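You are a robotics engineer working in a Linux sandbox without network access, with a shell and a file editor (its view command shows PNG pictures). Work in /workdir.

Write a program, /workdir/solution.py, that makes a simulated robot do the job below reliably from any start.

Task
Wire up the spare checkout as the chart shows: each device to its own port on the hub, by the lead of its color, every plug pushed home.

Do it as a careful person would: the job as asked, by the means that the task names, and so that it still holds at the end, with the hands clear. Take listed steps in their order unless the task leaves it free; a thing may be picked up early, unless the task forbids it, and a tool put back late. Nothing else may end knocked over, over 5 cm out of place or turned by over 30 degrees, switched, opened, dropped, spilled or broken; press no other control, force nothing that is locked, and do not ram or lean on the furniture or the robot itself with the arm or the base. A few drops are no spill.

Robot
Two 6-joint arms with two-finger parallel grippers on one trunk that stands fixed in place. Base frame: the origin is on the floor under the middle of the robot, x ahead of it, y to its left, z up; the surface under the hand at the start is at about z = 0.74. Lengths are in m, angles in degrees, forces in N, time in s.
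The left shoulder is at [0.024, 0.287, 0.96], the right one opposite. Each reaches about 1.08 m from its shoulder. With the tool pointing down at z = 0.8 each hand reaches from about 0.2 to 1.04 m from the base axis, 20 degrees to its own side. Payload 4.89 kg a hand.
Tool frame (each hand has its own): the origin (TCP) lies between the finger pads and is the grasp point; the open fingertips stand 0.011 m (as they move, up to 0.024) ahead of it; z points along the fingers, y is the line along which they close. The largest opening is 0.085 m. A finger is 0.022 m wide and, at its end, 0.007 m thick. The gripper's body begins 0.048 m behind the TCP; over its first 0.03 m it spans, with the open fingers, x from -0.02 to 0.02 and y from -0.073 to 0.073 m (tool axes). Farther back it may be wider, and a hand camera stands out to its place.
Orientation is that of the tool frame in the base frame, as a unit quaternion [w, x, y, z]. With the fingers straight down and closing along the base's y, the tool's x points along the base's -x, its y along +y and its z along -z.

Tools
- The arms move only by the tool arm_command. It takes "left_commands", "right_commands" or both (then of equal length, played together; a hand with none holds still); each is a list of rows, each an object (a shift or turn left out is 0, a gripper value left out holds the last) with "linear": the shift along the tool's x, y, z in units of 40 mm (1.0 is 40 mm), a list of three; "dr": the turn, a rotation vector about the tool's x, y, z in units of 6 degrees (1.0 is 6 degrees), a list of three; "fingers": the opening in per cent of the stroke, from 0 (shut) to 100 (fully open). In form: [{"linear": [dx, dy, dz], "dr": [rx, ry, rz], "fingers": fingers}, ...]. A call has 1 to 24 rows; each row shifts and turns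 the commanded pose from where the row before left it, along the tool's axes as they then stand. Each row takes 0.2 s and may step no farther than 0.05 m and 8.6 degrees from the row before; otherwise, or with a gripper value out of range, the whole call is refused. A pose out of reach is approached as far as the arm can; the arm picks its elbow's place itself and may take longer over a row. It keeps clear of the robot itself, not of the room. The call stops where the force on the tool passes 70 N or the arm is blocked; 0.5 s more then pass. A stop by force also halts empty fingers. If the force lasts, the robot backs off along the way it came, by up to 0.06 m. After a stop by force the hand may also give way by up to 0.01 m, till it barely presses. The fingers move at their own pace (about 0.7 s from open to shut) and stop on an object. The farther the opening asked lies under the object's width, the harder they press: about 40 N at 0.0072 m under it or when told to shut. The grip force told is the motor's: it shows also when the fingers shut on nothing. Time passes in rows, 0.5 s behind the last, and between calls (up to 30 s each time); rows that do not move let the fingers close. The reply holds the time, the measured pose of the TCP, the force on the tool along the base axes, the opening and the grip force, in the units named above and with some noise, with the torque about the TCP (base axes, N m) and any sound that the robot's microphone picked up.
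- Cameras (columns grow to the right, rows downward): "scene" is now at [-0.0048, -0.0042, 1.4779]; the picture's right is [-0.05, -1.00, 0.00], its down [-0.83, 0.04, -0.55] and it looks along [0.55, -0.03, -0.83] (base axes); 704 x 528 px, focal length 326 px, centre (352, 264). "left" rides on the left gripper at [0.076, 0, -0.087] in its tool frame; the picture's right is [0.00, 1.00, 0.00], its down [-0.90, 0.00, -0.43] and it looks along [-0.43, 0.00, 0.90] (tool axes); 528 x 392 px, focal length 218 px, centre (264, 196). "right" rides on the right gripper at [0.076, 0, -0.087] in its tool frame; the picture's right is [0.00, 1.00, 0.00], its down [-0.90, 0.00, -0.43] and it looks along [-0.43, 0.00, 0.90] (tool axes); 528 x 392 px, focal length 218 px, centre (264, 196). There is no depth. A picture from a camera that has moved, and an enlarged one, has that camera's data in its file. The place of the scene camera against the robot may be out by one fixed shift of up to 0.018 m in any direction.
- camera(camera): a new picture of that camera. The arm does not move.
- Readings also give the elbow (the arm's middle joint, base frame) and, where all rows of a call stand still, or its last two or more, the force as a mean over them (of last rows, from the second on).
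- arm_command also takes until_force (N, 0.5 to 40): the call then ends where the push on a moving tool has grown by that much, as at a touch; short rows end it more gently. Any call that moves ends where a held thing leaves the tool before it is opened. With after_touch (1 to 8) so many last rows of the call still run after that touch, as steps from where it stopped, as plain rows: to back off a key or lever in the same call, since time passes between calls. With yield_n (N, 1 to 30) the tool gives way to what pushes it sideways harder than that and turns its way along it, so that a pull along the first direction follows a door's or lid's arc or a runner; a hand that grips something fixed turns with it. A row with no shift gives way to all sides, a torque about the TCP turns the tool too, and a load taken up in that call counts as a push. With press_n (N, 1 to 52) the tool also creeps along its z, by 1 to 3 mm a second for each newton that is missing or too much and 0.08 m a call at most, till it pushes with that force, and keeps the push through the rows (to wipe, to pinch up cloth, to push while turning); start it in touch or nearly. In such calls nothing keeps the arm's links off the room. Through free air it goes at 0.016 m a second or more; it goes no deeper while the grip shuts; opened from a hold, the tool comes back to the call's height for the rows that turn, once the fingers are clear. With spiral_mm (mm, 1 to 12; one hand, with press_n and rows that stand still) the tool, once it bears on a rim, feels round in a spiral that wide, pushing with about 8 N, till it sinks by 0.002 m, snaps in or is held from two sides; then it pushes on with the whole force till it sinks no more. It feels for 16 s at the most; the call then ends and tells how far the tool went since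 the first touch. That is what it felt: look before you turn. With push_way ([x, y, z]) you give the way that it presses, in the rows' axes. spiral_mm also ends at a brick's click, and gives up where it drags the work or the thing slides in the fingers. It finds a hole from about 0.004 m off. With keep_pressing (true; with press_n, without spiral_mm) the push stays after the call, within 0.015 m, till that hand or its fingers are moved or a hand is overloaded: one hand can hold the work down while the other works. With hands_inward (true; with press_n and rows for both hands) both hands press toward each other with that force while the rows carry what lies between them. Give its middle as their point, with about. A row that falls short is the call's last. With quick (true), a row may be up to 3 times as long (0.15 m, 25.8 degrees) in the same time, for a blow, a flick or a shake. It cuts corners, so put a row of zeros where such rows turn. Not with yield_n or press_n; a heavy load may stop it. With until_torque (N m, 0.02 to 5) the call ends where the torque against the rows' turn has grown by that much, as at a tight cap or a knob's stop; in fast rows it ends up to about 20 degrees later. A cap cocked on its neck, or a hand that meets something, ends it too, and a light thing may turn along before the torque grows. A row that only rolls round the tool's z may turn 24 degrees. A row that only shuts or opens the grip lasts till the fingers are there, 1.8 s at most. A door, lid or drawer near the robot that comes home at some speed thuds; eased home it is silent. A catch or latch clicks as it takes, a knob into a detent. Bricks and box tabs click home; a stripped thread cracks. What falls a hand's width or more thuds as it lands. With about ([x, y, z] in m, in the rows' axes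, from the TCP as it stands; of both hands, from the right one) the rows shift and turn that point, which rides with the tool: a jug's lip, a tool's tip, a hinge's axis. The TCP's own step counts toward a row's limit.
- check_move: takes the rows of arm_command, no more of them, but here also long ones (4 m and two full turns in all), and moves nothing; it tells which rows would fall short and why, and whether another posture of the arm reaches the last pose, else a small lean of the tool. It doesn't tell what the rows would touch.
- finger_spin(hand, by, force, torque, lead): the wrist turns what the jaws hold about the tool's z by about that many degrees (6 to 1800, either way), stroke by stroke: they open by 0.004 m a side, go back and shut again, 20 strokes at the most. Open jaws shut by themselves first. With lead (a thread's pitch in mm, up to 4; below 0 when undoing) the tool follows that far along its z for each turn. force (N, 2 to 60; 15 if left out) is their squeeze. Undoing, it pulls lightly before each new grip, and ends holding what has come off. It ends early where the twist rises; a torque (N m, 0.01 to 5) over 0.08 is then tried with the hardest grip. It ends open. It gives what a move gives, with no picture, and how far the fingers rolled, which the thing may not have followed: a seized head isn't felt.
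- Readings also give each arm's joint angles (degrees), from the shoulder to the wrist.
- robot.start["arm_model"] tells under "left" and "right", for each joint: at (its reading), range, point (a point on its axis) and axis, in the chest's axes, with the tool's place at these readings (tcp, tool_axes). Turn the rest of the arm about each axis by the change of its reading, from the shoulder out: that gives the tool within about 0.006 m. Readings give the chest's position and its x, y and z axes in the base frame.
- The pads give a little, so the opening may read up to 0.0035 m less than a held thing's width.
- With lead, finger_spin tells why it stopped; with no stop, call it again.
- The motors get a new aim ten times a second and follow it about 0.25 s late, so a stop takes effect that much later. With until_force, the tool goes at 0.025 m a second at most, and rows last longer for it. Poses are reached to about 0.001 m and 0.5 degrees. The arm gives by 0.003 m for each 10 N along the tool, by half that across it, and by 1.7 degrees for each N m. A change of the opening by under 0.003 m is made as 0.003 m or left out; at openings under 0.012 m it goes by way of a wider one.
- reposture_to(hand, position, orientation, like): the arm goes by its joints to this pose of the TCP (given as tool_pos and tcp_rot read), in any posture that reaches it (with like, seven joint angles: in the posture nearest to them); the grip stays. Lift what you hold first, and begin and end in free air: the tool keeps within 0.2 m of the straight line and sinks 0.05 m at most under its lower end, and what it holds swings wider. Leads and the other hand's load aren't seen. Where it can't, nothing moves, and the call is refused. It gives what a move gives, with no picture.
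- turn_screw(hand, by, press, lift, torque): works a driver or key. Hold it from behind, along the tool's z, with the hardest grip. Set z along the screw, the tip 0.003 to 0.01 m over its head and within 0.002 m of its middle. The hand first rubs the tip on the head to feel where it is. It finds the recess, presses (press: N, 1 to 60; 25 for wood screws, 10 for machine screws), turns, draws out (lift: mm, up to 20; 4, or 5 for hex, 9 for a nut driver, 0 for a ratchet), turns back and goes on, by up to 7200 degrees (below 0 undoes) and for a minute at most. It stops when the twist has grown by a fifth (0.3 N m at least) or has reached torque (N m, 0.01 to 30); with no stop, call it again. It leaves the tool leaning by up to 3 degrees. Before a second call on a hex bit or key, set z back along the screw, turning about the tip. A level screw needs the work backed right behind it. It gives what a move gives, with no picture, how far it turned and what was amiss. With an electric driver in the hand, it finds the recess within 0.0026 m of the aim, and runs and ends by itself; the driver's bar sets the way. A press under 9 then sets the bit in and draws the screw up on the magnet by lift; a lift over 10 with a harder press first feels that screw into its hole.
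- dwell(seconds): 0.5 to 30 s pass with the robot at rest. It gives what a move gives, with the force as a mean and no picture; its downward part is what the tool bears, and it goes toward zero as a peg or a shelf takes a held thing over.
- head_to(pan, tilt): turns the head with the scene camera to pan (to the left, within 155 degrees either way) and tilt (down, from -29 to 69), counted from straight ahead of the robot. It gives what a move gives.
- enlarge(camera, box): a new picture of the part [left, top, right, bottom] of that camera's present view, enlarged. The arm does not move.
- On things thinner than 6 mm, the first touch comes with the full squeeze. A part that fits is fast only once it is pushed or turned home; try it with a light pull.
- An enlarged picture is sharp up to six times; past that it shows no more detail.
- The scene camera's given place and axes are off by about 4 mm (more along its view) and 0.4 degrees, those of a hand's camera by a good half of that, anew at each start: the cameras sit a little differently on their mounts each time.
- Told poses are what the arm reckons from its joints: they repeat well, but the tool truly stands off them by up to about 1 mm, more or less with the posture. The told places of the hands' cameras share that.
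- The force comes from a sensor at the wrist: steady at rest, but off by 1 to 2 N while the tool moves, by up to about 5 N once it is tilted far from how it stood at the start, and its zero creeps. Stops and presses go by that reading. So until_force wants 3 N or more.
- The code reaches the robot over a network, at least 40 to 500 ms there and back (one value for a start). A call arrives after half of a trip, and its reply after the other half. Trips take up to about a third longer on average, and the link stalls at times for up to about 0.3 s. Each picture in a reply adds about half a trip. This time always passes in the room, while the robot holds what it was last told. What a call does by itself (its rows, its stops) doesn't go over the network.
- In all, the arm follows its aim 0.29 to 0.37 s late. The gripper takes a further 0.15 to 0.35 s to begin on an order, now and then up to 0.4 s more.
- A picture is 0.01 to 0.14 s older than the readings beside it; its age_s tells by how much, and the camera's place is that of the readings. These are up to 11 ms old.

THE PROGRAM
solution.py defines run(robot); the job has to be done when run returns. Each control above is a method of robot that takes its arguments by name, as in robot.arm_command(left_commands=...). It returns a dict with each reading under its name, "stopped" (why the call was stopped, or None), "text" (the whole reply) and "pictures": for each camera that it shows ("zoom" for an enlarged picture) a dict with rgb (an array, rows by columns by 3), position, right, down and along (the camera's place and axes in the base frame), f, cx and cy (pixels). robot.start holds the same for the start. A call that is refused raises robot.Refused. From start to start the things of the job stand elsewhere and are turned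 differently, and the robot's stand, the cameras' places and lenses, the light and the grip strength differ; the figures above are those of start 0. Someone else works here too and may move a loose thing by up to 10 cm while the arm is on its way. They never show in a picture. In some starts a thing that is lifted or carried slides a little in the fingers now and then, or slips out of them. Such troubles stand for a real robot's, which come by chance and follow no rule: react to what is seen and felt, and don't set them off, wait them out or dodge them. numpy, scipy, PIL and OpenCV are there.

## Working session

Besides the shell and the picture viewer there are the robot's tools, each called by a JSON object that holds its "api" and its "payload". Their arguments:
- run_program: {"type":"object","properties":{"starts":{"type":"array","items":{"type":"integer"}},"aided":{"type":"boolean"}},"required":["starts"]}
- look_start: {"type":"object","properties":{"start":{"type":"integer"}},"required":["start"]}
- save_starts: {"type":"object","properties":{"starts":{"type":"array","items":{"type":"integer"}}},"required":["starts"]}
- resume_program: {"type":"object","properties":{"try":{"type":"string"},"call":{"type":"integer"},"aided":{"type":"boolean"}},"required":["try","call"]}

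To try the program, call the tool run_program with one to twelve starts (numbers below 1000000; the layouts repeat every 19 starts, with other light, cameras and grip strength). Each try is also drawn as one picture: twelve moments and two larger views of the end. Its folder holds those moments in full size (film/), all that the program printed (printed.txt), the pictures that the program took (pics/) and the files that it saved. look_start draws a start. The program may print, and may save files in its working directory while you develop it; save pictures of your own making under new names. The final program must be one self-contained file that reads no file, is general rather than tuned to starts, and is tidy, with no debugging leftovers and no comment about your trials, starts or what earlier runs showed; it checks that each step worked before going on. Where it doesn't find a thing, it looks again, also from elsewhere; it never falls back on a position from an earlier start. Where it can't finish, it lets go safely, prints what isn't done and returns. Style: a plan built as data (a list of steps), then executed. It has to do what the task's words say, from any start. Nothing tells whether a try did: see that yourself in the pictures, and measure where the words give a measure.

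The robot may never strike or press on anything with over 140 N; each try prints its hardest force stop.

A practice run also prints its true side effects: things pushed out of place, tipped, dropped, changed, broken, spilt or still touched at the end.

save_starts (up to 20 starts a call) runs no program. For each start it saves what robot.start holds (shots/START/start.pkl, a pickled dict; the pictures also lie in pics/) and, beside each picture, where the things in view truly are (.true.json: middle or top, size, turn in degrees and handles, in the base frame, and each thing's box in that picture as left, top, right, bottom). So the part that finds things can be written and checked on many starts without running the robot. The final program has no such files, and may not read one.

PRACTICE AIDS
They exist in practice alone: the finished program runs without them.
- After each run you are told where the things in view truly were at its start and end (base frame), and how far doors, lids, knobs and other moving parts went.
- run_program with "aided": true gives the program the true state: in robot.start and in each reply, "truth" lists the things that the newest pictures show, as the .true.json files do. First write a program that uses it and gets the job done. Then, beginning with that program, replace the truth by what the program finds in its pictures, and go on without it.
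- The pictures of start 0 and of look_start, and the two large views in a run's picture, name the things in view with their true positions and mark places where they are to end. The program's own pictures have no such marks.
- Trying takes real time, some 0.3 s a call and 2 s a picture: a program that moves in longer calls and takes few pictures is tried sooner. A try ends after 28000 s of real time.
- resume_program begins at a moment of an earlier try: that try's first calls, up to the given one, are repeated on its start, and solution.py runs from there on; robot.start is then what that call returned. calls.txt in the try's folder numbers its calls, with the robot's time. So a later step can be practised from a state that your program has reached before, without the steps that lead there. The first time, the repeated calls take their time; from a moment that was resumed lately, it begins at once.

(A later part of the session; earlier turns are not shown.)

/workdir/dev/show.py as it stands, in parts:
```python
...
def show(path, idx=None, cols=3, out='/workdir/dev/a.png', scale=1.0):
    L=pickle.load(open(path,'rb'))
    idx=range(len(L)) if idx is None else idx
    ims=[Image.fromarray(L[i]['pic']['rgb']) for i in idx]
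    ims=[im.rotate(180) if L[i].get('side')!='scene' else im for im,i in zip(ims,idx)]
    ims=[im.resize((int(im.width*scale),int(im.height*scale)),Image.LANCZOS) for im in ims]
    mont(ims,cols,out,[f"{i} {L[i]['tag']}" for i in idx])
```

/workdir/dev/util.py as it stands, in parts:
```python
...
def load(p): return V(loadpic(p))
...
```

```bash
cd /workdir; cat dev/dbg.py dev/mont.py dev/show.py dev/util.py dev/base.py dev/exp_common.py; cat solution.py
```

```text
DBG = {'fit': None, 'n': 0, 'log': []}  #DBG
def dbg_fit(view, pose, points, edges, clear, matched):  #DBG
    DBG['fit'] = (view, view.project(pose.apply(points)), edges, clear, matched)  #DBG
def dbg_image():  #DBG
    view, px, edges, clear, matched = DBG['fit']  #DBG
    im = np.ascontiguousarray(view.raw.copy())  #DBG
    for p, e, c in zip(px, edges, clear):  #DBG
        good = c and np.linalg.norm(p - e) < 1.5  #DBG
        cv2.circle(im, tuple(np.int32(p * 16)), 16, (255, 0, 255) if good else (0, 255, 255), -1, shift=4)  #DBG
    return im  #DBG
import sys
from PIL import Image, ImageDraw
def mont(ims, cols, out, labels=None):
    w=max(i.width for i in ims); h=max(i.height for i in ims)
    rows=(len(ims)+cols-1)//cols
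    M=Image.new('RGB',(w*cols,h*rows))
    for k,i in enumerate(ims):
        i=i.copy()
        if labels: ImageDraw.Draw(i).text((3,3),str(labels[k]),fill=(255,0,255))
        M.paste(i,((k%cols)*w,(k//cols)*h))
    M.save(out)
import sys,pickle; sys.path.insert(0,'/workdir/dev')
from mont import *
def show(path, idx=None, cols=3, out='/workdir/dev/a.png', scale=1.0):
    L=pickle.load(open(path,'rb'))
    idx=range(len(L)) if idx is None else idx
    ims=[Image.fromarray(L[i]['pic']['rgb']) for i in idx]
    ims=[im.rotate(180) if L[i].get('side')!='scene' else im for im,i in zip(ims,idx)]
    ims=[im.resize((int(im.width*scale),int(im.height*scale)),Image.LANCZOS) for im in ims]
    mont(ims,cols,out,[f"{i} {L[i]['tag']}" for i in idx])
import json, numpy as np, cv2, glob
from PIL import Image
class V:
    def __init__(s, pic):
        s.rgb=pic['rgb']; s.o=np.array(pic['position'],float)
        M=np.array([pic['right'],pic['down'],pic['along']],float); u,_,vt=np.linalg.svd(M); s.M=u@vt
        s.f,s.cx,s.cy=pic['f'],pic['cx'],pic['cy']
    def proj(s,P):
        q=(np.asarray(P)-s.o)@s.M.T
        return np.stack([s.f*q[...,0]/q[...,2]+s.cx-.5,s.f*q[...,1]/q[...,2]+s.cy-.5],-1)
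    def ray(s,uv):
        uv=np.asarray(uv,float)
        d=np.stack([(uv[...,0]+.5-s.cx)/s.f,(uv[...,1]+.5-s.cy)/s.f,np.ones(uv.shape[:-1])],-1)@s.M
        return d/np.linalg.norm(d,axis=-1,keepdims=True)
    def hit(s,uv,axis,val):
        d=s.ray(uv); return s.o+d*((val-s.o[axis])/d[...,axis])[...,None]
def loadpic(p):
    j=json.load(open(p.replace('.png','.json'))); j['rgb']=np.array(Image.open(p).convert('RGB')); return j
def load(p): return V(loadpic(p))
def tri(vs,uvs):
    A=np.zeros((3,3));b=np.zeros(3)
    for v,uv in zip(vs,uvs):
        d=v.ray(uv);P=np.eye(3)-np.outer(d,d);A+=P;b+=P@v.o
    return np.linalg.solve(A,b)
import numpy as np, pickle, time
from scipy.spatial.transform import Rotation as Rot

def quat_R(q):
    return Rot.from_quat([q[1], q[2], q[3], q[0]]).as_matrix()

def tool_R(yaw, tilt):
    down = np.diag([-1.0, 1.0, -1.0])
    return Rot.from_euler('z', yaw, degrees=True).as_matrix() @ Rot.from_euler('y', -tilt, degrees=True).as_matrix() @ down

class Arm:
    def __init__(self, robot, side):
        self.robot, self.side = robot, side
        self.take(robot.start)
    def take(self, r):
        self.r = r
        self.p = np.array(r[self.side + '_tool_pos'], float)
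        self.R = quat_R(r[self.side + '_tcp_rot'])
        self.F = np.array(r[self.side + '_ft_force'], float)
        self.opening = r[self.side + '_opening']
    def rows(self, p, R, step=0.04, turn=7.0, fingers=None):
        rv = Rot.from_matrix(self.R.T @ R).as_rotvec()
        d = np.asarray(p) - self.p
        n = max(1, int(np.ceil(max(np.linalg.norm(d) / step, np.degrees(np.linalg.norm(rv)) / turn))))
        out = []
        for k in range(n):
            Rk = self.R @ Rot.from_rotvec(rv * k / n).as_matrix()
            row = {'linear': (Rk.T @ d / n / 0.04).tolist(), 'dr': (np.degrees(rv) / n / 6).tolist()}
            if fingers is not None: row['fingers'] = fingers
            out.append(row)
        return out
    def send(self, rows, **kw):
        for i in range(0, len(rows), 24):
            r = self.robot.arm_command(**{self.side + '_commands': rows[i:i+24]}, **kw)
            self.take(r)
            if r['stopped']: print('STOP', r['stopped']); break
        return r
    def go(self, p, R=None, step=0.04, turn=7.0, fingers=None, **kw):
        R = self.R if R is None else R
        return self.send(self.rows(p, R, step, turn, fingers), **kw)
import sys; sys.path.insert(0,'/workdir/dev')
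from base import *
from ba import V, adj, rect, normals, find, W, least_squares, cv2
LOG = []
def zoom(robot, arm, tag, P=None, k=3.0, box=None):
    if box is None:
        q = arm.R.T @ (np.array(P) - arm.p) - np.array([0.0755, 0, -0.0875])
        M = np.array([[0, 1, 0], [-0.903, 0, -0.43], [-0.43, 0, 0.903]])
        q = M @ q
        u, v = 264 + 217.6 * q[0] / q[2], 196 + 217.6 * q[1] / q[2]
        w, h = 528 / k, 392 / k
        l, t = np.clip(u - w / 2, 0, 528 - w), np.clip(v - h / 2, 0, 392 - h)
        box = [int(l), int(t), int(l + w), int(t + h)]
    r = robot.enlarge(camera=arm.side, box=box)
    LOG.append(dict(tag=tag, side=arm.side, pic=r['pictures']['zoom'], r=dict(arm.r)))
    pickle.dump(LOG, open('log.pkl', 'wb'))
    return V(r['pictures']['zoom'])
def fitport(v, c, col):
    x=np.r_[c,0]
    S=cv2.GaussianBlur(v.rgb.astype(np.float32),(0,0),.8)@np.float32(W[col])
    m=lambda x,i: rect(x[:3],x[3],.01603-i*.00262,.01452-i*.00262)
    for rg in (30,20,10,6,4,3):
        obs=[]
        for i in (0,1):
            a,n=normals(v,*m(x,i)); q,ok=find(S,a,n,rg,-1 if i else 1); obs.append((q,n,ok))
        s=least_squares(lambda x:np.concatenate([((v.proj(m(x,i)[0])-q)*n).sum(1)[ok] for i,(q,n,ok) in enumerate(obs)]),x,loss='cauchy',f_scale=max(.7,rg/5),x_scale=1e-3); x=s.x
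    print('port',np.round(x[:3],5),np.degrees(x[3]),len(s.fun),np.median(abs(s.fun)))
    return x
def rep(a,tag=''):
    e=Rot.from_matrix(a.R@np.diag([-1,1,-1])).as_euler('xyz',degrees=True)
    r=a.r
    extra=[l for l in r['text'].split('\n') if not l.startswith(('left_','right_','chest','head','time_s','left joints','right joints'))]
    print(f"{tag:10s} t={r['time_s']:.1f} p={np.round(a.p*1e3,1)} e={np.round(e,1)} F={a.F} T={r[a.side+'_torque']} o={a.opening} g={r[a.side+'_gripper_force']}",r['stopped'],extra)
def rel(a,d,n=1,**kw):
    row={'linear':(a.R.T@np.array(d)/n/.04).tolist()}
    return a.send([row]*n,**kw)
import sys; sys.path.insert(0,'/workdir/dev')
from exp_common import *
def run(robot):
    L, R = Arm(robot, 'left'), Arm(robot, 'right')
    L.go([0.42, 0.36, 1.05], tool_R(0, 0))
    R.go([0.45, -0.30, 1.05], tool_R(0, 0))
    for tilt in (20,10):
      for yaw in (-90,-45,0,45,90):
        line=''
        for y in (0.1,-0.1,-0.2,-0.3,-0.4,-0.5):
            for x in (0.27,0.33,0.39,0.45):
                p=np.array([x,y,0.77]); Rg=tool_R(yaw,tilt)
                row={'linear':(R.R.T@(p-R.p)/.04).tolist(),'dr':(np.degrees(Rot.from_matrix(R.R.T@Rg).as_rotvec())/6).tolist()}
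                r=robot.check_move(right_commands=[row])
                if tilt==20 and yaw==0 and x<.3: print(y,r)
                line+='x' if 'short' in r['text'] and 'no row' not in r['text'].lower() else '.'
                LOG.append(dict(tag='check',k=(tilt,yaw,y,x),text=r['text']))
            line+=' '
        print(tilt,yaw,line)
    pickle.dump(LOG,open('check.pkl','wb')); LOG.clear()
    R.go([0.39, -0.2, 0.83], tool_R(0, 0)); robot.dwell(seconds=.5)
    zoom(robot, R, 'fingers', box=[114,150,414,373])
    port = np.array([0.55, -0.02, 0.77])
    for yaw, tilt, back, up in [(0, 20, .07, .03), (0, 20, .05, .08), (0, 35, .09, .04), (0, 0, .07, .03), (30, 20, .09, .04), (-30, 20, .09, .04), (50, 20, .09, .06)]:
        d = np.array([np.cos(np.radians(yaw)), np.sin(np.radians(yaw)), 0])
        R.go(port - back * d + [0, 0, up], tool_R(yaw, tilt))
        robot.dwell(seconds=0.5)
        zoom(robot, R, 'hub', port, 3.0)
    for name,c,y0 in (('yellow',np.array([0.468,-0.134,0.747]),7),('red',np.array([0.445,-0.312,0.746]),-25)):
      for yaw, tilt, back, up in [(0, 20, .0, .04), (0, 0, -.04, .05), (70, 10, 0, .06), (-70, 10, 0, .06), (90,20,0,.04)]:
        yaw+=y0
        d = np.array([np.cos(np.radians(yaw)), np.sin(np.radians(yaw)), 0])
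        if back < 0: up += .04
        if yaw>90 and name=='yellow': up+=.04
        R.go(c - back * d + [0, 0, up], tool_R(yaw, tilt))
        robot.dwell(seconds=0.5)
        zoom(robot, R, name, c, 4.5)
    R.go([0.40,-0.3,0.9],tool_R(0,0))
    R.go([0.45,-0.19,0.95],tool_R(0,0)); zoom(robot,R,'over',box=[0,0,528,392])
    R.go([0.42,-0.36,1.0],tool_R(0,0))
    L.go([0.40,0.05,0.92],tool_R(-40,40)); zoom(robot,L,'side',box=[0,0,528,392]); zoom(robot,L,'side',np.array([.55,-.3,.87]),2.5)
    L.go([0.42, 0.36, 1.05], tool_R(0, 0))
    r=robot.enlarge(camera='scene',box=[200,140,520,380]); LOG.append(dict(tag='scene',side='scene',pic=r['pictures']['zoom']))
    pickle.dump(LOG, open('log.pkl', 'wb'))
```

View /workdir/start0/pics/000_scene.png

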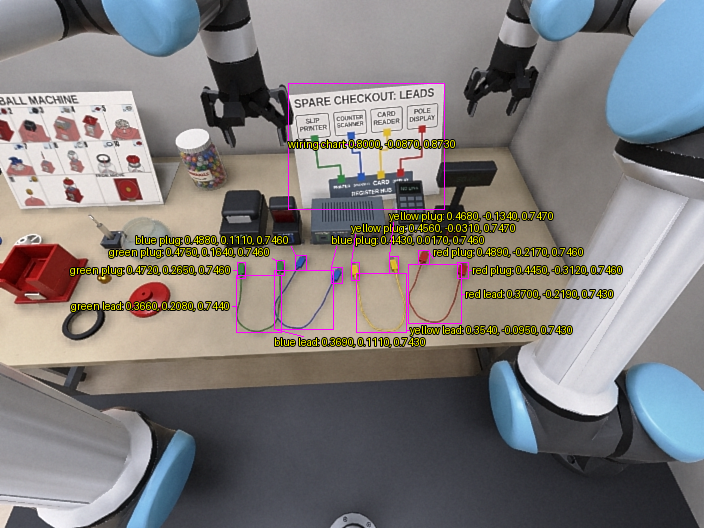

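```bash
cd /workdir; cat dev/t3.py; ls runs/*; cat runs/005_start0/printed.txt | cut -c1-260 | head -70; ls shots/0 shots/0/pics
```

```text
import pickle,sys
exec(open('/workdir/dev/p1_vision.py').read()); exec(open('/workdir/dev/dbg.py').read())
from mont import *
np.set_printoptions(linewidth=200,suppress=True,precision=2)
ims=[]
for run,col,c,yaw in (('004','green',[.473,.2656,.7465],7.3),('006','yellow',[.468,-.134,.7475],7),('006','red',[.447,-.313,.7465],-25)):
    L=pickle.load(open(f'runs/{run}_start0/log.pkl','rb')); d=np.load(f'runs/{run}_start0/delta.npy')[:6]
    t=table_tint(L[0]['pic']); o,m=camera_offset(L[0]['pic'],t)
    vs=[View(l['pic'],t,o) for l in L if l['tag']==col]
    for it in range(3):
        lead=LEADS[col]; obs=[]; poses=[]
        for v in vs:
            pose,m=fit_plug(v,col,Pose.level(c,yaw),[.005,.005,.003,2,2,10],.004)
            if it==2: print(col,pose.place*1e3,Rotation.from_matrix(pose.axes).as_euler('xyz',degrees=True),round(m,2)); ims.append(Image.fromarray(dbg_image()))
            P,N=plug_outline(lead)(v,pose); e,k=find_edges(v,v.strength(col),v.project(pose.apply(P)),N,4); obs.append((v,P[k],N[k],e[k])); poses.append(pose)
        def res(x):
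            r=[]
            for k,(v,P,N,e) in enumerate(obs):
                boot=P[:,0]<-lead.body[0]/2-1e-4; w=np.clip(1+(P[:,0]+lead.body[0]/2)/BOOT_LENGTH,0,1)
                Q=P+np.where(boot[:,None],np.c_[-x[0]/2+0*w,P[:,1]/.004*(w*x[3]+(1-w)*x[5]),P[:,2]/.003*(w*x[4]+(1-w)*x[6])],np.sign(P)*x[:3]/2)/1e3
                pose=poses[0]@Pose.step(x[7:13]*[1e-3,1e-3,1e-3,1,1,1])
                r.append(((v.project(pose.apply(Q)+x[13+3*k:16+3*k]/1e3)-e)*N).sum(1))
            return np.concatenate(r+[x[13:]*4])
        s=least_squares(res,np.zeros(13+3*len(vs)),loss='soft_l1',f_scale=.6); x=s.x
        LEADS[col]=lead._replace(body=tuple(np.array(lead.body)+x[:3]/1e3),boot=tuple(np.array(lead.boot)+x[3:5]/1e3))
        print(np.array(LEADS[col].body)*1e3,np.array(LEADS[col].boot)*1e3,x[5:7],(poses[0]@Pose.step(x[7:13]*[1e-3,1e-3,1e-3,1,1,1])).place*1e3,np.median(abs(s.fun)),x[13:])
    # tip length
    from util import V
mont(ims,5,'dev/a.png')
runs/002_start1:
pics

runs/003_start0:
calls.txt
film
film.png
pics
printed.txt
solution.py

runs/004_start0:
calls.txt
delta.npy
film
film.png
log.pkl
pics
printed.txt
solution.py

runs/005_start0:
calls.txt
film
film.png
log.pkl
pics
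printed.txt
solution.py

runs/006_start0:
calls.txt
check.pkl
delta.npy
film
film.png
log.pkl
pics
printed.txt
solution.py
view       t=5.4 p=[489.6 270.6 803.6] e=[  0.  -19.7  -0.1] F=[-1.6  0.5  1. ] T=[-0.05, -0.19, -0.02] o=0.0852 g=0.0 None []
dwell      t=6.5 p=[489.4 270.6 803.3] e=[  0.  -19.8   0. ] F=[-1.6  0.2  1. ] T=[-0.03, -0.19, -0.02] o=0.0852 g=0.1 None []
dwell      t=7.5 p=[489.4 270.6 803.3] e=[  0.  -19.8   0. ] F=[-1.4  0.4  0.8] T=[-0.05, -0.16, -0.03] o=0.0852 g=0.0 None []
again      t=8.4 p=[488.3 270.  803.5] e=[  0.  -19.8   0. ] F=[-1.7  0.   1.1] T=[0.01, -0.2, -0.01] o=0.0852 g=0.1 None []
again      t=9.2 p=[489.4 269.9 802.3] e=[  0.  -20.3   0. ] F=[-1.9  0.   0.7] T=[0.0, -0.22, -0.02] o=0.0852 g=0.1 None []
port [0.54783 0.26549 0.77358] -0.23760990562726375 96 0.23535434563589536
above      t=11.0 p=[467.6 265.1 810.3] e=[ -0.  -19.8   7.5] F=[-1.6  0.1  0.9] T=[-0.03, -0.17, -0.05] o=0.032 g=0.1 None []
near       t=12.1 p=[466.1 265.1 769.9] e=[ -0.1 -20.3   7. ] F=[-1.9  0.5  0.7] T=[-0.04, -0.23, -0.04] o=0.032 g=0.1 None []
STOP stopped in row 7 (left hand): the force on the tool changed by as much as was asked; the commanded pose now lies on the row's line, as far along as the tool got
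touch      t=14.1 p=[466.  265.1 765.9] e=[  0.1 -20.3   6.9] F=[-1.1  0.3  1.5] T=[-0.06, -0.11, -0.02] o=0.032 g=0.1 stopped in row 7 (left hand): the force on the tool changed by as much as was asked; the commanded pose now lies on the row's line, as far al
dwell      t=15.2 p=[466.  265.1 765.9] e=[ -0.1 -20.3   6.9] F=[-1.6  0.6  1.4] T=[-0.09, -0.16, -0.04] o=0.032 g=0.1 None []
up         t=16.0 p=[467.  264.  767.8] e=[ -0.  -19.8   7.5] F=[-1.7  0.7  1.1] T=[-0.1, -0.18, -0.06] o=0.032 g=0.1 None []
shut       t=17.6 p=[467.  264.  767.9] e=[ -0.  -19.8   7.5] F=[-1.8  0.7  0.6] T=[-0.1, -0.22, -0.07] o=0.018 g=40.0 None []
dwell      t=18.6 p=[467.  264.  767.9] e=[ -0.  -19.8   7.5] F=[-2.   0.4  0.8] T=[-0.04, -0.24, -0.05] o=0.018 g=39.6 None []
off [0.00149157 0.000843   0.0216812 ]
lift       t=20.0 p=[466.9 264.  797.5] e=[ -0.  -19.8   7.5] F=[-1.5  0.5  0.4] T=[-0.06, -0.2, -0.06] o=0.018 g=39.8 None []
pre        t=21.2 p=[508.3 265.  794.7] e=[  0.1 -20.    0.1] F=[-1.8  0.6  0.4] T=[-0.07, -0.23, -0.05] o=0.018 g=39.6 None []
pre        t=22.1 p=[508.2 264.8 794.9] e=[  0.1 -20.    0.1] F=[-2.   0.6  0. ] T=[-0.08, -0.27, -0.05] o=0.018 g=40.2 None []
fwd        t=23.4 p=[516.7 264.4 794.8] e=[  0.1 -20.    0.2] F=[-2.2  0.6  0.8] T=[-0.07, -0.26, -0.04] o=0.018 g=39.4 None []
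push0      t=24.4 p=[517.8 264.5 794.5] e=[  0.1 -20.    0.2] F=[-1.4  0.3  0.3] T=[-0.04, -0.18, -0.02] o=0.018 g=39.7 None []
push1      t=25.2 p=[518.6 264.4 793.8] e=[  0.1 -19.9   0.2] F=[-2.5  0.2 -0.4] T=[-0.03, -0.15, -0.02] o=0.018 g=39.5 None []
push2      t=26.1 p=[519.1 264.4 794. ] e=[  0.1 -19.8   0.2] F=[-3.8 -0.2 -1.9] T=[0.01, -0.07, -0.01] o=0.018 g=40.1 None []
push3      t=26.9 p=[519.4 264.4 794. ] e=[  0.1 -19.7   0.2] F=[-4.8  0.3 -2.3] T=[-0.04, -0.04, -0.02] o=0.018 g=39.5 None []
push4      t=27.8 p=[520.  264.3 794.1] e=[  0.1 -19.6   0.2] F=[-6.7  0.9 -1.9] T=[-0.06, 0.02, -0.04] o=0.018 g=39.5 None []
push5      t=28.7 p=[520.1 264.3 794.2] e=[  0.1 -19.5   0.2] F=[-8.2  1.  -1.5] T=[-0.06, 0.01, -0.04] o=0.018 g=39.8 None []
push6      t=29.6 p=[520.8 264.5 794.1] e=[  0.1 -19.3   0.2] F=[-9.9  1.8 -1.4] T=[-0.05, -0.02, -0.04] o=0.018 g=39.5 None []
push7      t=30.5 p=[520.9 264.5 794.1] e=[  0.1 -19.3   0.2] F=[-11.6   1.   -1.3] T=[-0.02, -0.01, -0.03] o=0.018 g=39.8 None []
push8      t=31.3 p=[521.4 264.8 794.2] e=[  0.2 -19.2   0.2] F=[-13.4   1.6  -1. ] T=[-0.01, 0.08, -0.02] o=0.018 g=39.7 None []
push9      t=32.2 p=[522.2 264.9 794.3] e=[  0.2 -19.2   0.2] F=[-15.3   1.9  -0.7] T=[-0.04, 0.1, -0.01] o=0.018 g=39.4 None []
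push10     t=33.1 p=[522.4 264.9 794.4] e=[  0.2 -19.    0.2] F=[-18.    1.5  -0.2] T=[0.0, 0.16, 0.0] o=0.018 g=39.5 None []
push11     t=34.0 p=[523.6 264.6 794.3] e=[  0.2 -19.    0.2] F=[-19.8   1.9   1.7] T=[0.0, 0.18, 0.02] o=0.018 g=39.7 None []
push12     t=34.9 p=[523.7 264.6 794.3] e=[  0.2 -19.    0.2] F=[-18.    1.6  -0.5] T=[0.03, 0.13, 0.02] o=0.018 g=39.8 None []
push13     t=35.7 p=[523.7 264.6 794.3] e=[  0.2 -18.9   0.2] F=[-20.7   2.1   0.2] T=[-0.03, 0.2, 0.0] o=0.018 g=40.0 None []
push14     t=36.6 p=[523.8 264.5 794.4] e=[  0.2 -18.8   0.2] F=[-23.2   2.3   1.3] T=[0.0, 0.25, 0.01] o=0.018 g=39.7 None []
push15     t=37.5 p=[523.9 264.5 794.5] e=[  0.2 -18.6   0.2] F=[-25.9   2.3   1.6] T=[0.04, 0.26, 0.03] o=0.018 g=39.9 None []
push16     t=38.4 p=[527.1 264.8 794.4] e=[  0.2 -19.1   0.2] F=[-19.7   2.9   2.5] T=[-0.05, 0.07, -0.01] o=0.018 g=39.7 None ['heard: snap']
push17     t=39.3 p=[527.8 264.8 794.1] e=[  0.2 -19.   -0. ] F=[-20.4   2.4   0.7] T=[-0.04, 0.12, -0.09] o=0.018 g=39.4 None []
push18     t=40.1 p=[527.9 264.8 794.2] e=[  0.3 -18.9  -0.2] F=[-23.3   2.9   1.4] T=[-0.08, 0.11, -0.08] o=0.018 g=40.0 None []
push19     t=41.0 p=[527.9 264.8 794.2] e=[  0.2 -18.9  -0. ] F=[-26.2   3.1   1.5] T=[-0.07, 0.09, -0.1] o=0.018 g=39.9 None []
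push20     t=41.8 p=[527.9 264.8 794.2] e=[  0.2 -18.8  -0. ] F=[-29.3   3.2   2.3] T=[-0.03, 0.09, -0.02] o=0.018 g=39.5 None []
push21     t=42.7 p=[528.  264.8 794.2] e=[  0.2 -18.8  -0. ] F=[-31.8   3.5   2.5] T=[-0.03, 0.14, -0.01] o=0.018 g=39.5 None []
back       t=43.6 p=[528.  264.8 794.3] e=[  0.2 -18.8  -0. ] F=[-29.    3.3   2.4] T=[-0.03, 0.18, -0.08] o=0.018 g=39.6 None []
back       t=44.5 p=[528.  264.8 794.2] e=[  0.2 -18.8  -0. ] F=[-25.6   2.8   1.2] T=[-0.03, 0.2, -0.02] o=0.018 g=40.0 None []
back       t=45.4 p=[527.9 264.8 794.2] e=[  0.2 -18.8  -0. ] F=[-23.2   2.6   1.1] T=[-0.05, 0.14, -0.08] o=0.018 g=39.8 None []
back       t=46.2 p=[527.9 264.8 794.2] e=[  0.2 -18.9  -0. ] F=[-20.3   2.5   0. ] T=[-0.09, 0.12, -0.07] o=0.018 g=39.7 None []
back       t=47.1 p=[527.9 264.8 794.1] e=[  0.3 -19.1  -0.2] F=[-17.5   2.1  -0.3] T=[-0.09, 0.11, -0.06] o=0.018 g=39.9 None []
back       t=48.0 p=[527.8 264.8 794.1] e=[  0.2 -19.2  -0. ] F=[-14.8   1.5  -0.7] T=[-0.07, 0.08, -0.05] o=0.018 g=40.7 None []
back       t=48.8 p=[527.8 264.8 794. ] e=[  0.2 -19.2  -0. ] F=[-11.8   1.3  -1.6] T=[-0.08, 0.03, -0.04] o=0.018 g=39.9 None []
back       t=49.7 p=[527.8 264.8 794. ] e=[  0.2 -19.3  -0. ] F=[-8.9  0.9 -1.8] T=[-0.09, -0.02, -0.04] o=0.018 g=39.8 None []
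back       t=50.5 p=[527.7 264.9 793.9] e=[  0.2 -19.6  -0. ] F=[-6.3  0.8 -2.6] T=[-0.11, -0.1, -0.05] o=0.018 g=40.2 None []
open       t=52.2 p=[527.8 264.9 793.9] e=[  0.2 -19.5  -0. ] F=[-1.9  0.4  0.6] T=[-0.06, -0.24, -0.03] o=0.028 g=0.1 None []
up         t=53.5 p=[518.4 264.7 834.6] e=[  0.1 -20.   -0. ] F=[-2.1  1.   0.2] T=[-0.12, -0.27, -0.06] o=0.0276 g=0.0 None []
shots/0:
pics
start.pkl

shots/0/pics:
000_left.json
000_left.png
000_left.true.json
000_right.json
000_right.png
000_right.true.json
000_scene.json
000_scene.png
000_scene.true.json
```

```bash
cd /workdir; python -c "
import sys; sys.path.insert(0,'dev')
from show import *
show('runs/005_start0/log.pkl',None,4,scale=0.8)
"; cat runs/005_start0/solution.py; python -c "
import pickle
s=pickle.load(open('/workdir/shots/0/start.pkl','rb')); print(s.keys()); print(s['text'][:1500]); print({k:(v if k!='rgb' else v.shape) for k,v in s['pictures']['scene'].items()})"; cat shots/0/pics/000_scene.true.json | head -c 1500
```

```text
import sys; sys.path.insert(0,'/workdir/dev')
from exp_common import *
def run(robot):
    D=np.load('/workdir/runs/004_start0/delta.npy')[:6]
    L, R = Arm(robot, 'left'), Arm(robot, 'right')
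    R.go([0.45, -0.36, 1.05], tool_R(0, 0))
    L.go([0.42, 0.2, 1.0], tool_R(0, 0))
    port=np.array([0.549,0.27,0.773])
    L.go(port+[-.06,0,.03], tool_R(0,20)); rep(L,'view')
    for i in range(2): L.take(robot.dwell(seconds=.5)); rep(L,'dwell')
    for i in range(2): L.go(port+[-.06,0,.03], tool_R(0,20)); rep(L,'again')
    x=fitport(adj(zoom(robot,L,'port',port,4),D),port,'green'); port=x[:3]
    c=np.array([.4728,.2656,.747]); yaw=7.3; d=np.array([np.cos(np.radians(yaw)),np.sin(np.radians(yaw)),0])
    g=c-.006*d; g[2]=.770
    L.go(g+[0,0,.04],tool_R(yaw,20),fingers=38); rep(L,'above')
    L.go(g,tool_R(yaw,20)); rep(L,'near')
    zoom(robot,L,'near',c,4)
    rel(L,[0,0,-.012],12,until_force=3); rep(L,'touch')
    L.take(robot.dwell(seconds=.5)); rep(L,'dwell')
    g[2]=L.p[2]+.002
    L.go(g,tool_R(yaw,20)); rep(L,'up')
    zoom(robot,L,'low',c,4)
    L.send([{'fingers':0}]); rep(L,'shut')
    L.take(robot.dwell(seconds=.5)); rep(L,'dwell')
    off=L.R.T@(c-L.p); print('off',off)
    zoom(robot,L,'shut',c,5)
    rel(L,[0,0,.03],3); rep(L,'lift')
    Rt=tool_R(0,20); tgt=port+[-.015-.007-.012,0,0]-Rt@off
    L.go(tgt,Rt,step=.02); rep(L,'pre')
    L.go(tgt,Rt); rep(L,'pre')
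    zoom(robot,L,'pre',L.p+L.R@off,5)
    rel(L,[.009,0,0],3); rep(L,'fwd')
    zoom(robot,L,'pre2',L.p+L.R@off,5)
    for i in range(22):
        rel(L,[.001,0,0]); rep(L,'push%d'%i)
        if i in (5,10,15): zoom(robot,L,'push',L.p+L.R@off,5)
        if abs(L.F[0])>50: break
    zoom(robot,L,'pushed',L.p+L.R@off,5)
    while abs(L.F[0]+2)>6 and L.F[0]<0:
        rel(L,[-.001,0,0]); rep(L,'back')
    L.send([{'fingers':33}]); rep(L,'open')
    zoom(robot,L,'open',L.p+L.R@off,5)
    rel(L,[-.01,0,.04],3); rep(L,'up')
    L.go(port+[-.03,0,.08],tool_R(0,0),fingers=100)
    zoom(robot,L,'after',port,4)
    zoom(robot,L,'after',port+[-.1,0,0],1)
    L.go([0.42, 0.36, 1.0], tool_R(0, 0))
dict_keys(['stopped', 'text', 'time_s', 'left_tool_pos', 'left_tcp_rot', 'left_ft_force', 'left_torque', 'left_opening', 'left_gripper_force', 'left_joint angles', 'left_elbow', 'right_tool_pos', 'right_tcp_rot', 'right_ft_force', 'right_torque', 'right_opening', 'right_gripper_force', 'right_joint angles', 'right_elbow', 'chest position', 'chest axes', 'head pan, tilt', 'pictures', 'arm_model'])
time_s: 0.0
left_tool_pos: [0.5398, 0.1504, 1.0852]
left_tcp_rot: [0.0, 0.0, 1.0, 0.0]
left_ft_force: [0.0, 0.0, 0.0]
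left_torque: [0.0, 0.0, 0.0]
left_opening: 0.0852
left_gripper_force: 0.0
left_joint angles: [15.3, 6.2, 0.0, 91.9, 98.1, 90.0, 15.3]
left_elbow: [0.102, 0.4008, 1.3831]
right_tool_pos: [0.7157, -0.3654, 1.0218]
right_tcp_rot: [0.001, -0.001, 1.0, -0.002]
right_ft_force: [0.0, 0.0, 0.0]
right_torque: [0.0, 0.0, 0.0]
right_opening: 0.0852
right_gripper_force: 0.0
right_joint angles: [-7.0, 22.4, 0.0, 80.8, 103.3, 90.1, -7.0]
right_elbow: [0.2219, -0.4329, 1.3531]
chest position: [-0.0001, 0.0, 0.9601]
chest axes: [[1.0, 0.0004, 0.0], [-0.0004, 1.0, 0.0], [0.0, 0.0, 1.0]]
head pan, tilt: [-3.0, 56.4]
{'position': array([-0.0048, -0.0042,  1.4779]), 'right': array([-0.0514, -0.9987,  0.    ]), 'down': array([-0.8316,  0.0428, -0.5537]), 'along': array([ 0.5529, -0.0285, -0.8327]), 'f': 325.9, 'cx': 352.0, 'cy': 264.0, 'age_s': 0.035, 'rgb': (528, 704, 3)}
{"time_s": 0.0, "things": [{"name": "green lead", "centre": [0.366, 0.208, 0.744], "corners": [[0.318, 0.243, 0.742], [0.314, 0.169, 0.745], [0.452, 0.163, 0.746], [0.449, 0.262, 0.746]], "top_z": 0.746, "box": [236, 275, 281, 332]}, {"name": "green plug", "centre": [0.475, 0.164, 0.746], "size": [0.018, 0.012, 0.049], "yaw": -86.0, "tilt": 89, "foot_top_z": [0.74, 0.753], "box": [276, 260, 284, 275]}, {"name": "green plug", "centre": [0.472, 0.265, 0.746], "size": [0.018, 0.012, 0.049], "yaw": -83.0, "tilt": 90, "foot_top_z": [0.74, 0.752], "box": [237, 262, 245, 278]}, {"name": "blue lead", "centre": [0.369, 0.111, 0.743], "corners": [[0.306, 0.1, 0.742], [0.423, 0.027, 0.746], [0.468, 0.121, 0.746], [0.348, 0.167, 0.742]], "top_z": 0.746, "box": [274, 270, 333, 329]}, {"name": "blue plug", "centre": [0.443, 0.017, 0.746], "size": [0.018, 0.012, 0.049], "yaw": -116.0, "tilt": 90, "foot_top_z": [0.74, 0.752], "box": [331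, 267, 342, 283]}, {"name": "blue plug", "centre": [0.488, 0.111, 0.746], "size": [0.018, 0.012, 0.049], "yaw": -115.0, "tilt": 90, "foot_top_z": [0.74, 0.752], "box": [295, 255, 306, 270]}, {"name": "yellow lead", "centre": [0.354, -0.095, 0.743], "corners": [[0.297, -0.069, 0.742], [0.302, -0.132, 0.742], [0.444, -0.137, 0.747], [0.432, -0.034, 0.747]], "top_z": 0.747, "box": [356, 273, 406, 332]}, {"name": "yellow plug", "centre": [0.456, -0.031, 0.747], "size": [0.016, 0.014, 0.053], "yaw": -83.0, "tilt": 90, "foot_top_z": [0.74, 0.754], "box": [351, 262,
```

View /workdir/dev/a.png

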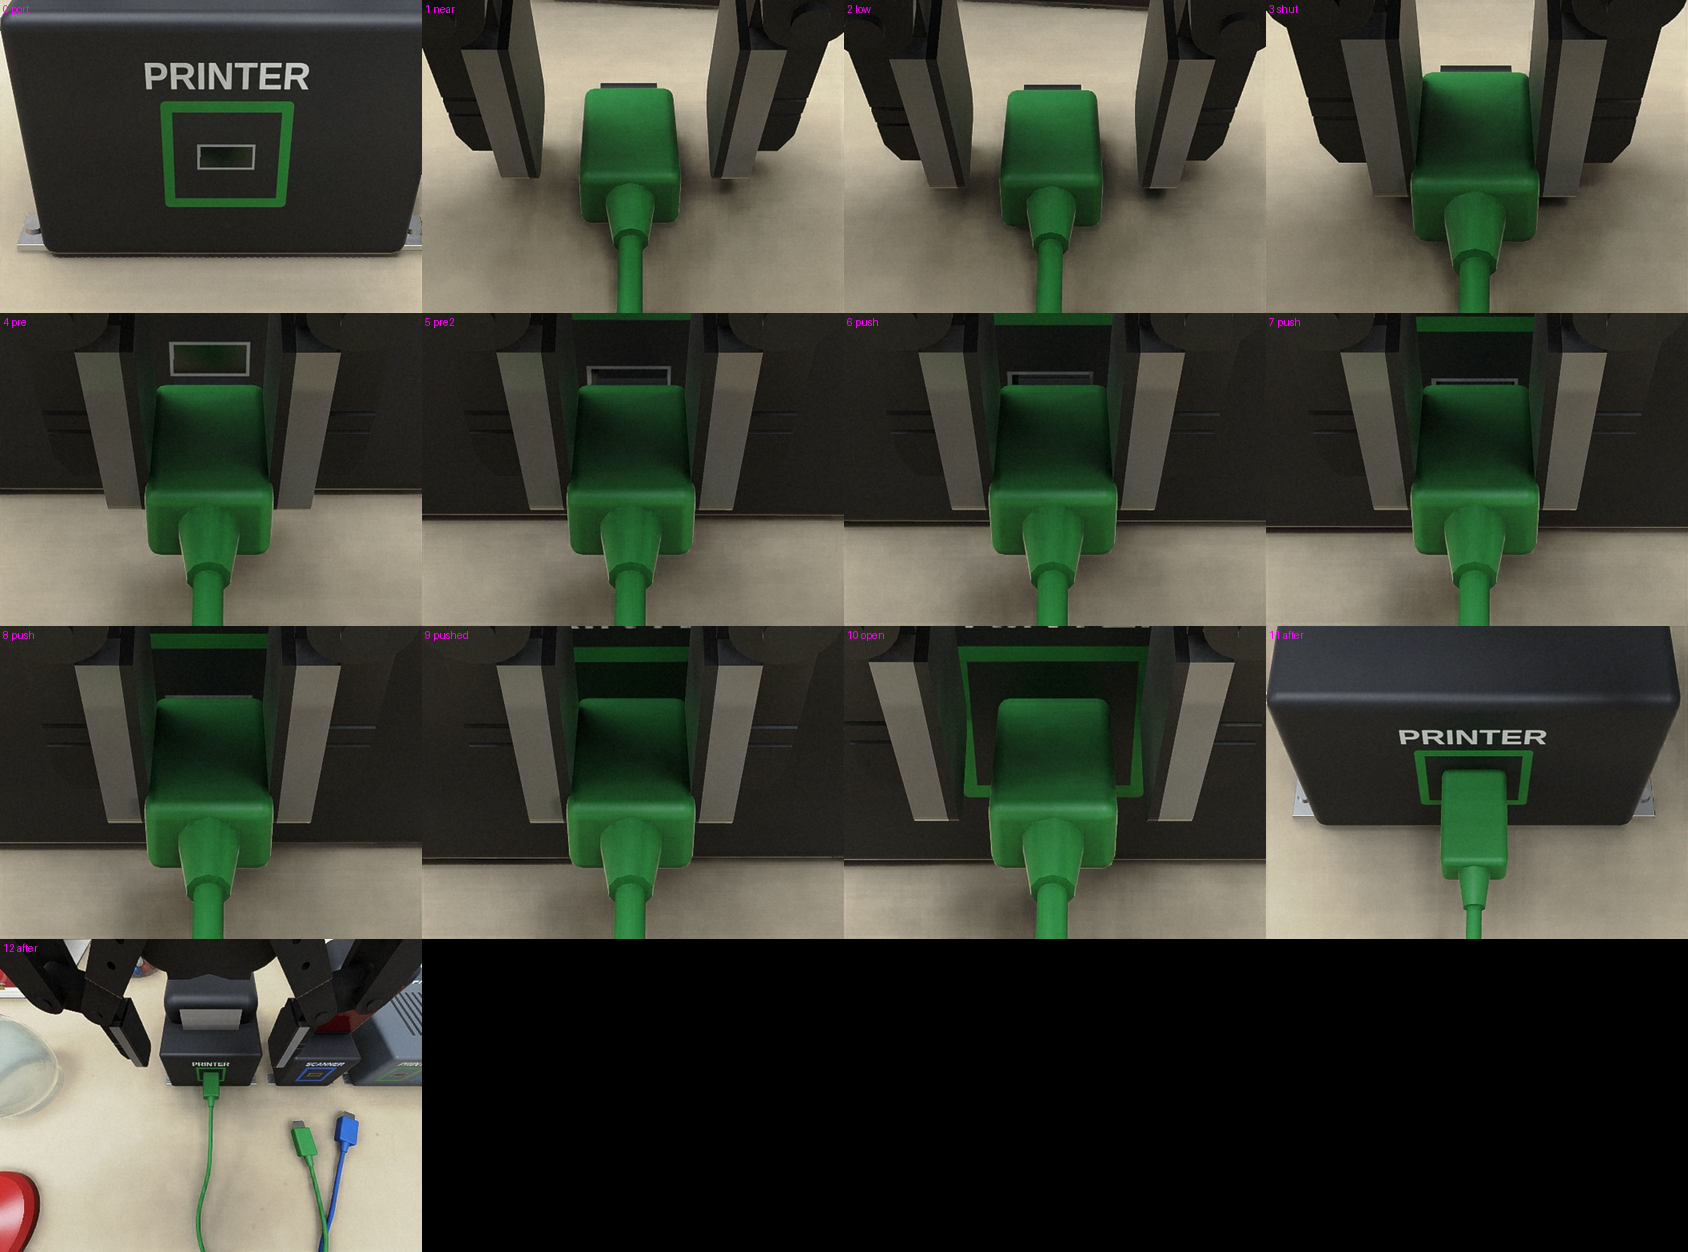

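```bash
cd /workdir; python -c "
import sys; sys.path.insert(0,'dev')
from show import *
show('runs/006_start0/log.pkl',[1,2,3,4,8,9,10,13,14,15,18,21],4,scale=0.8)
"
```

```text
(no output)
```

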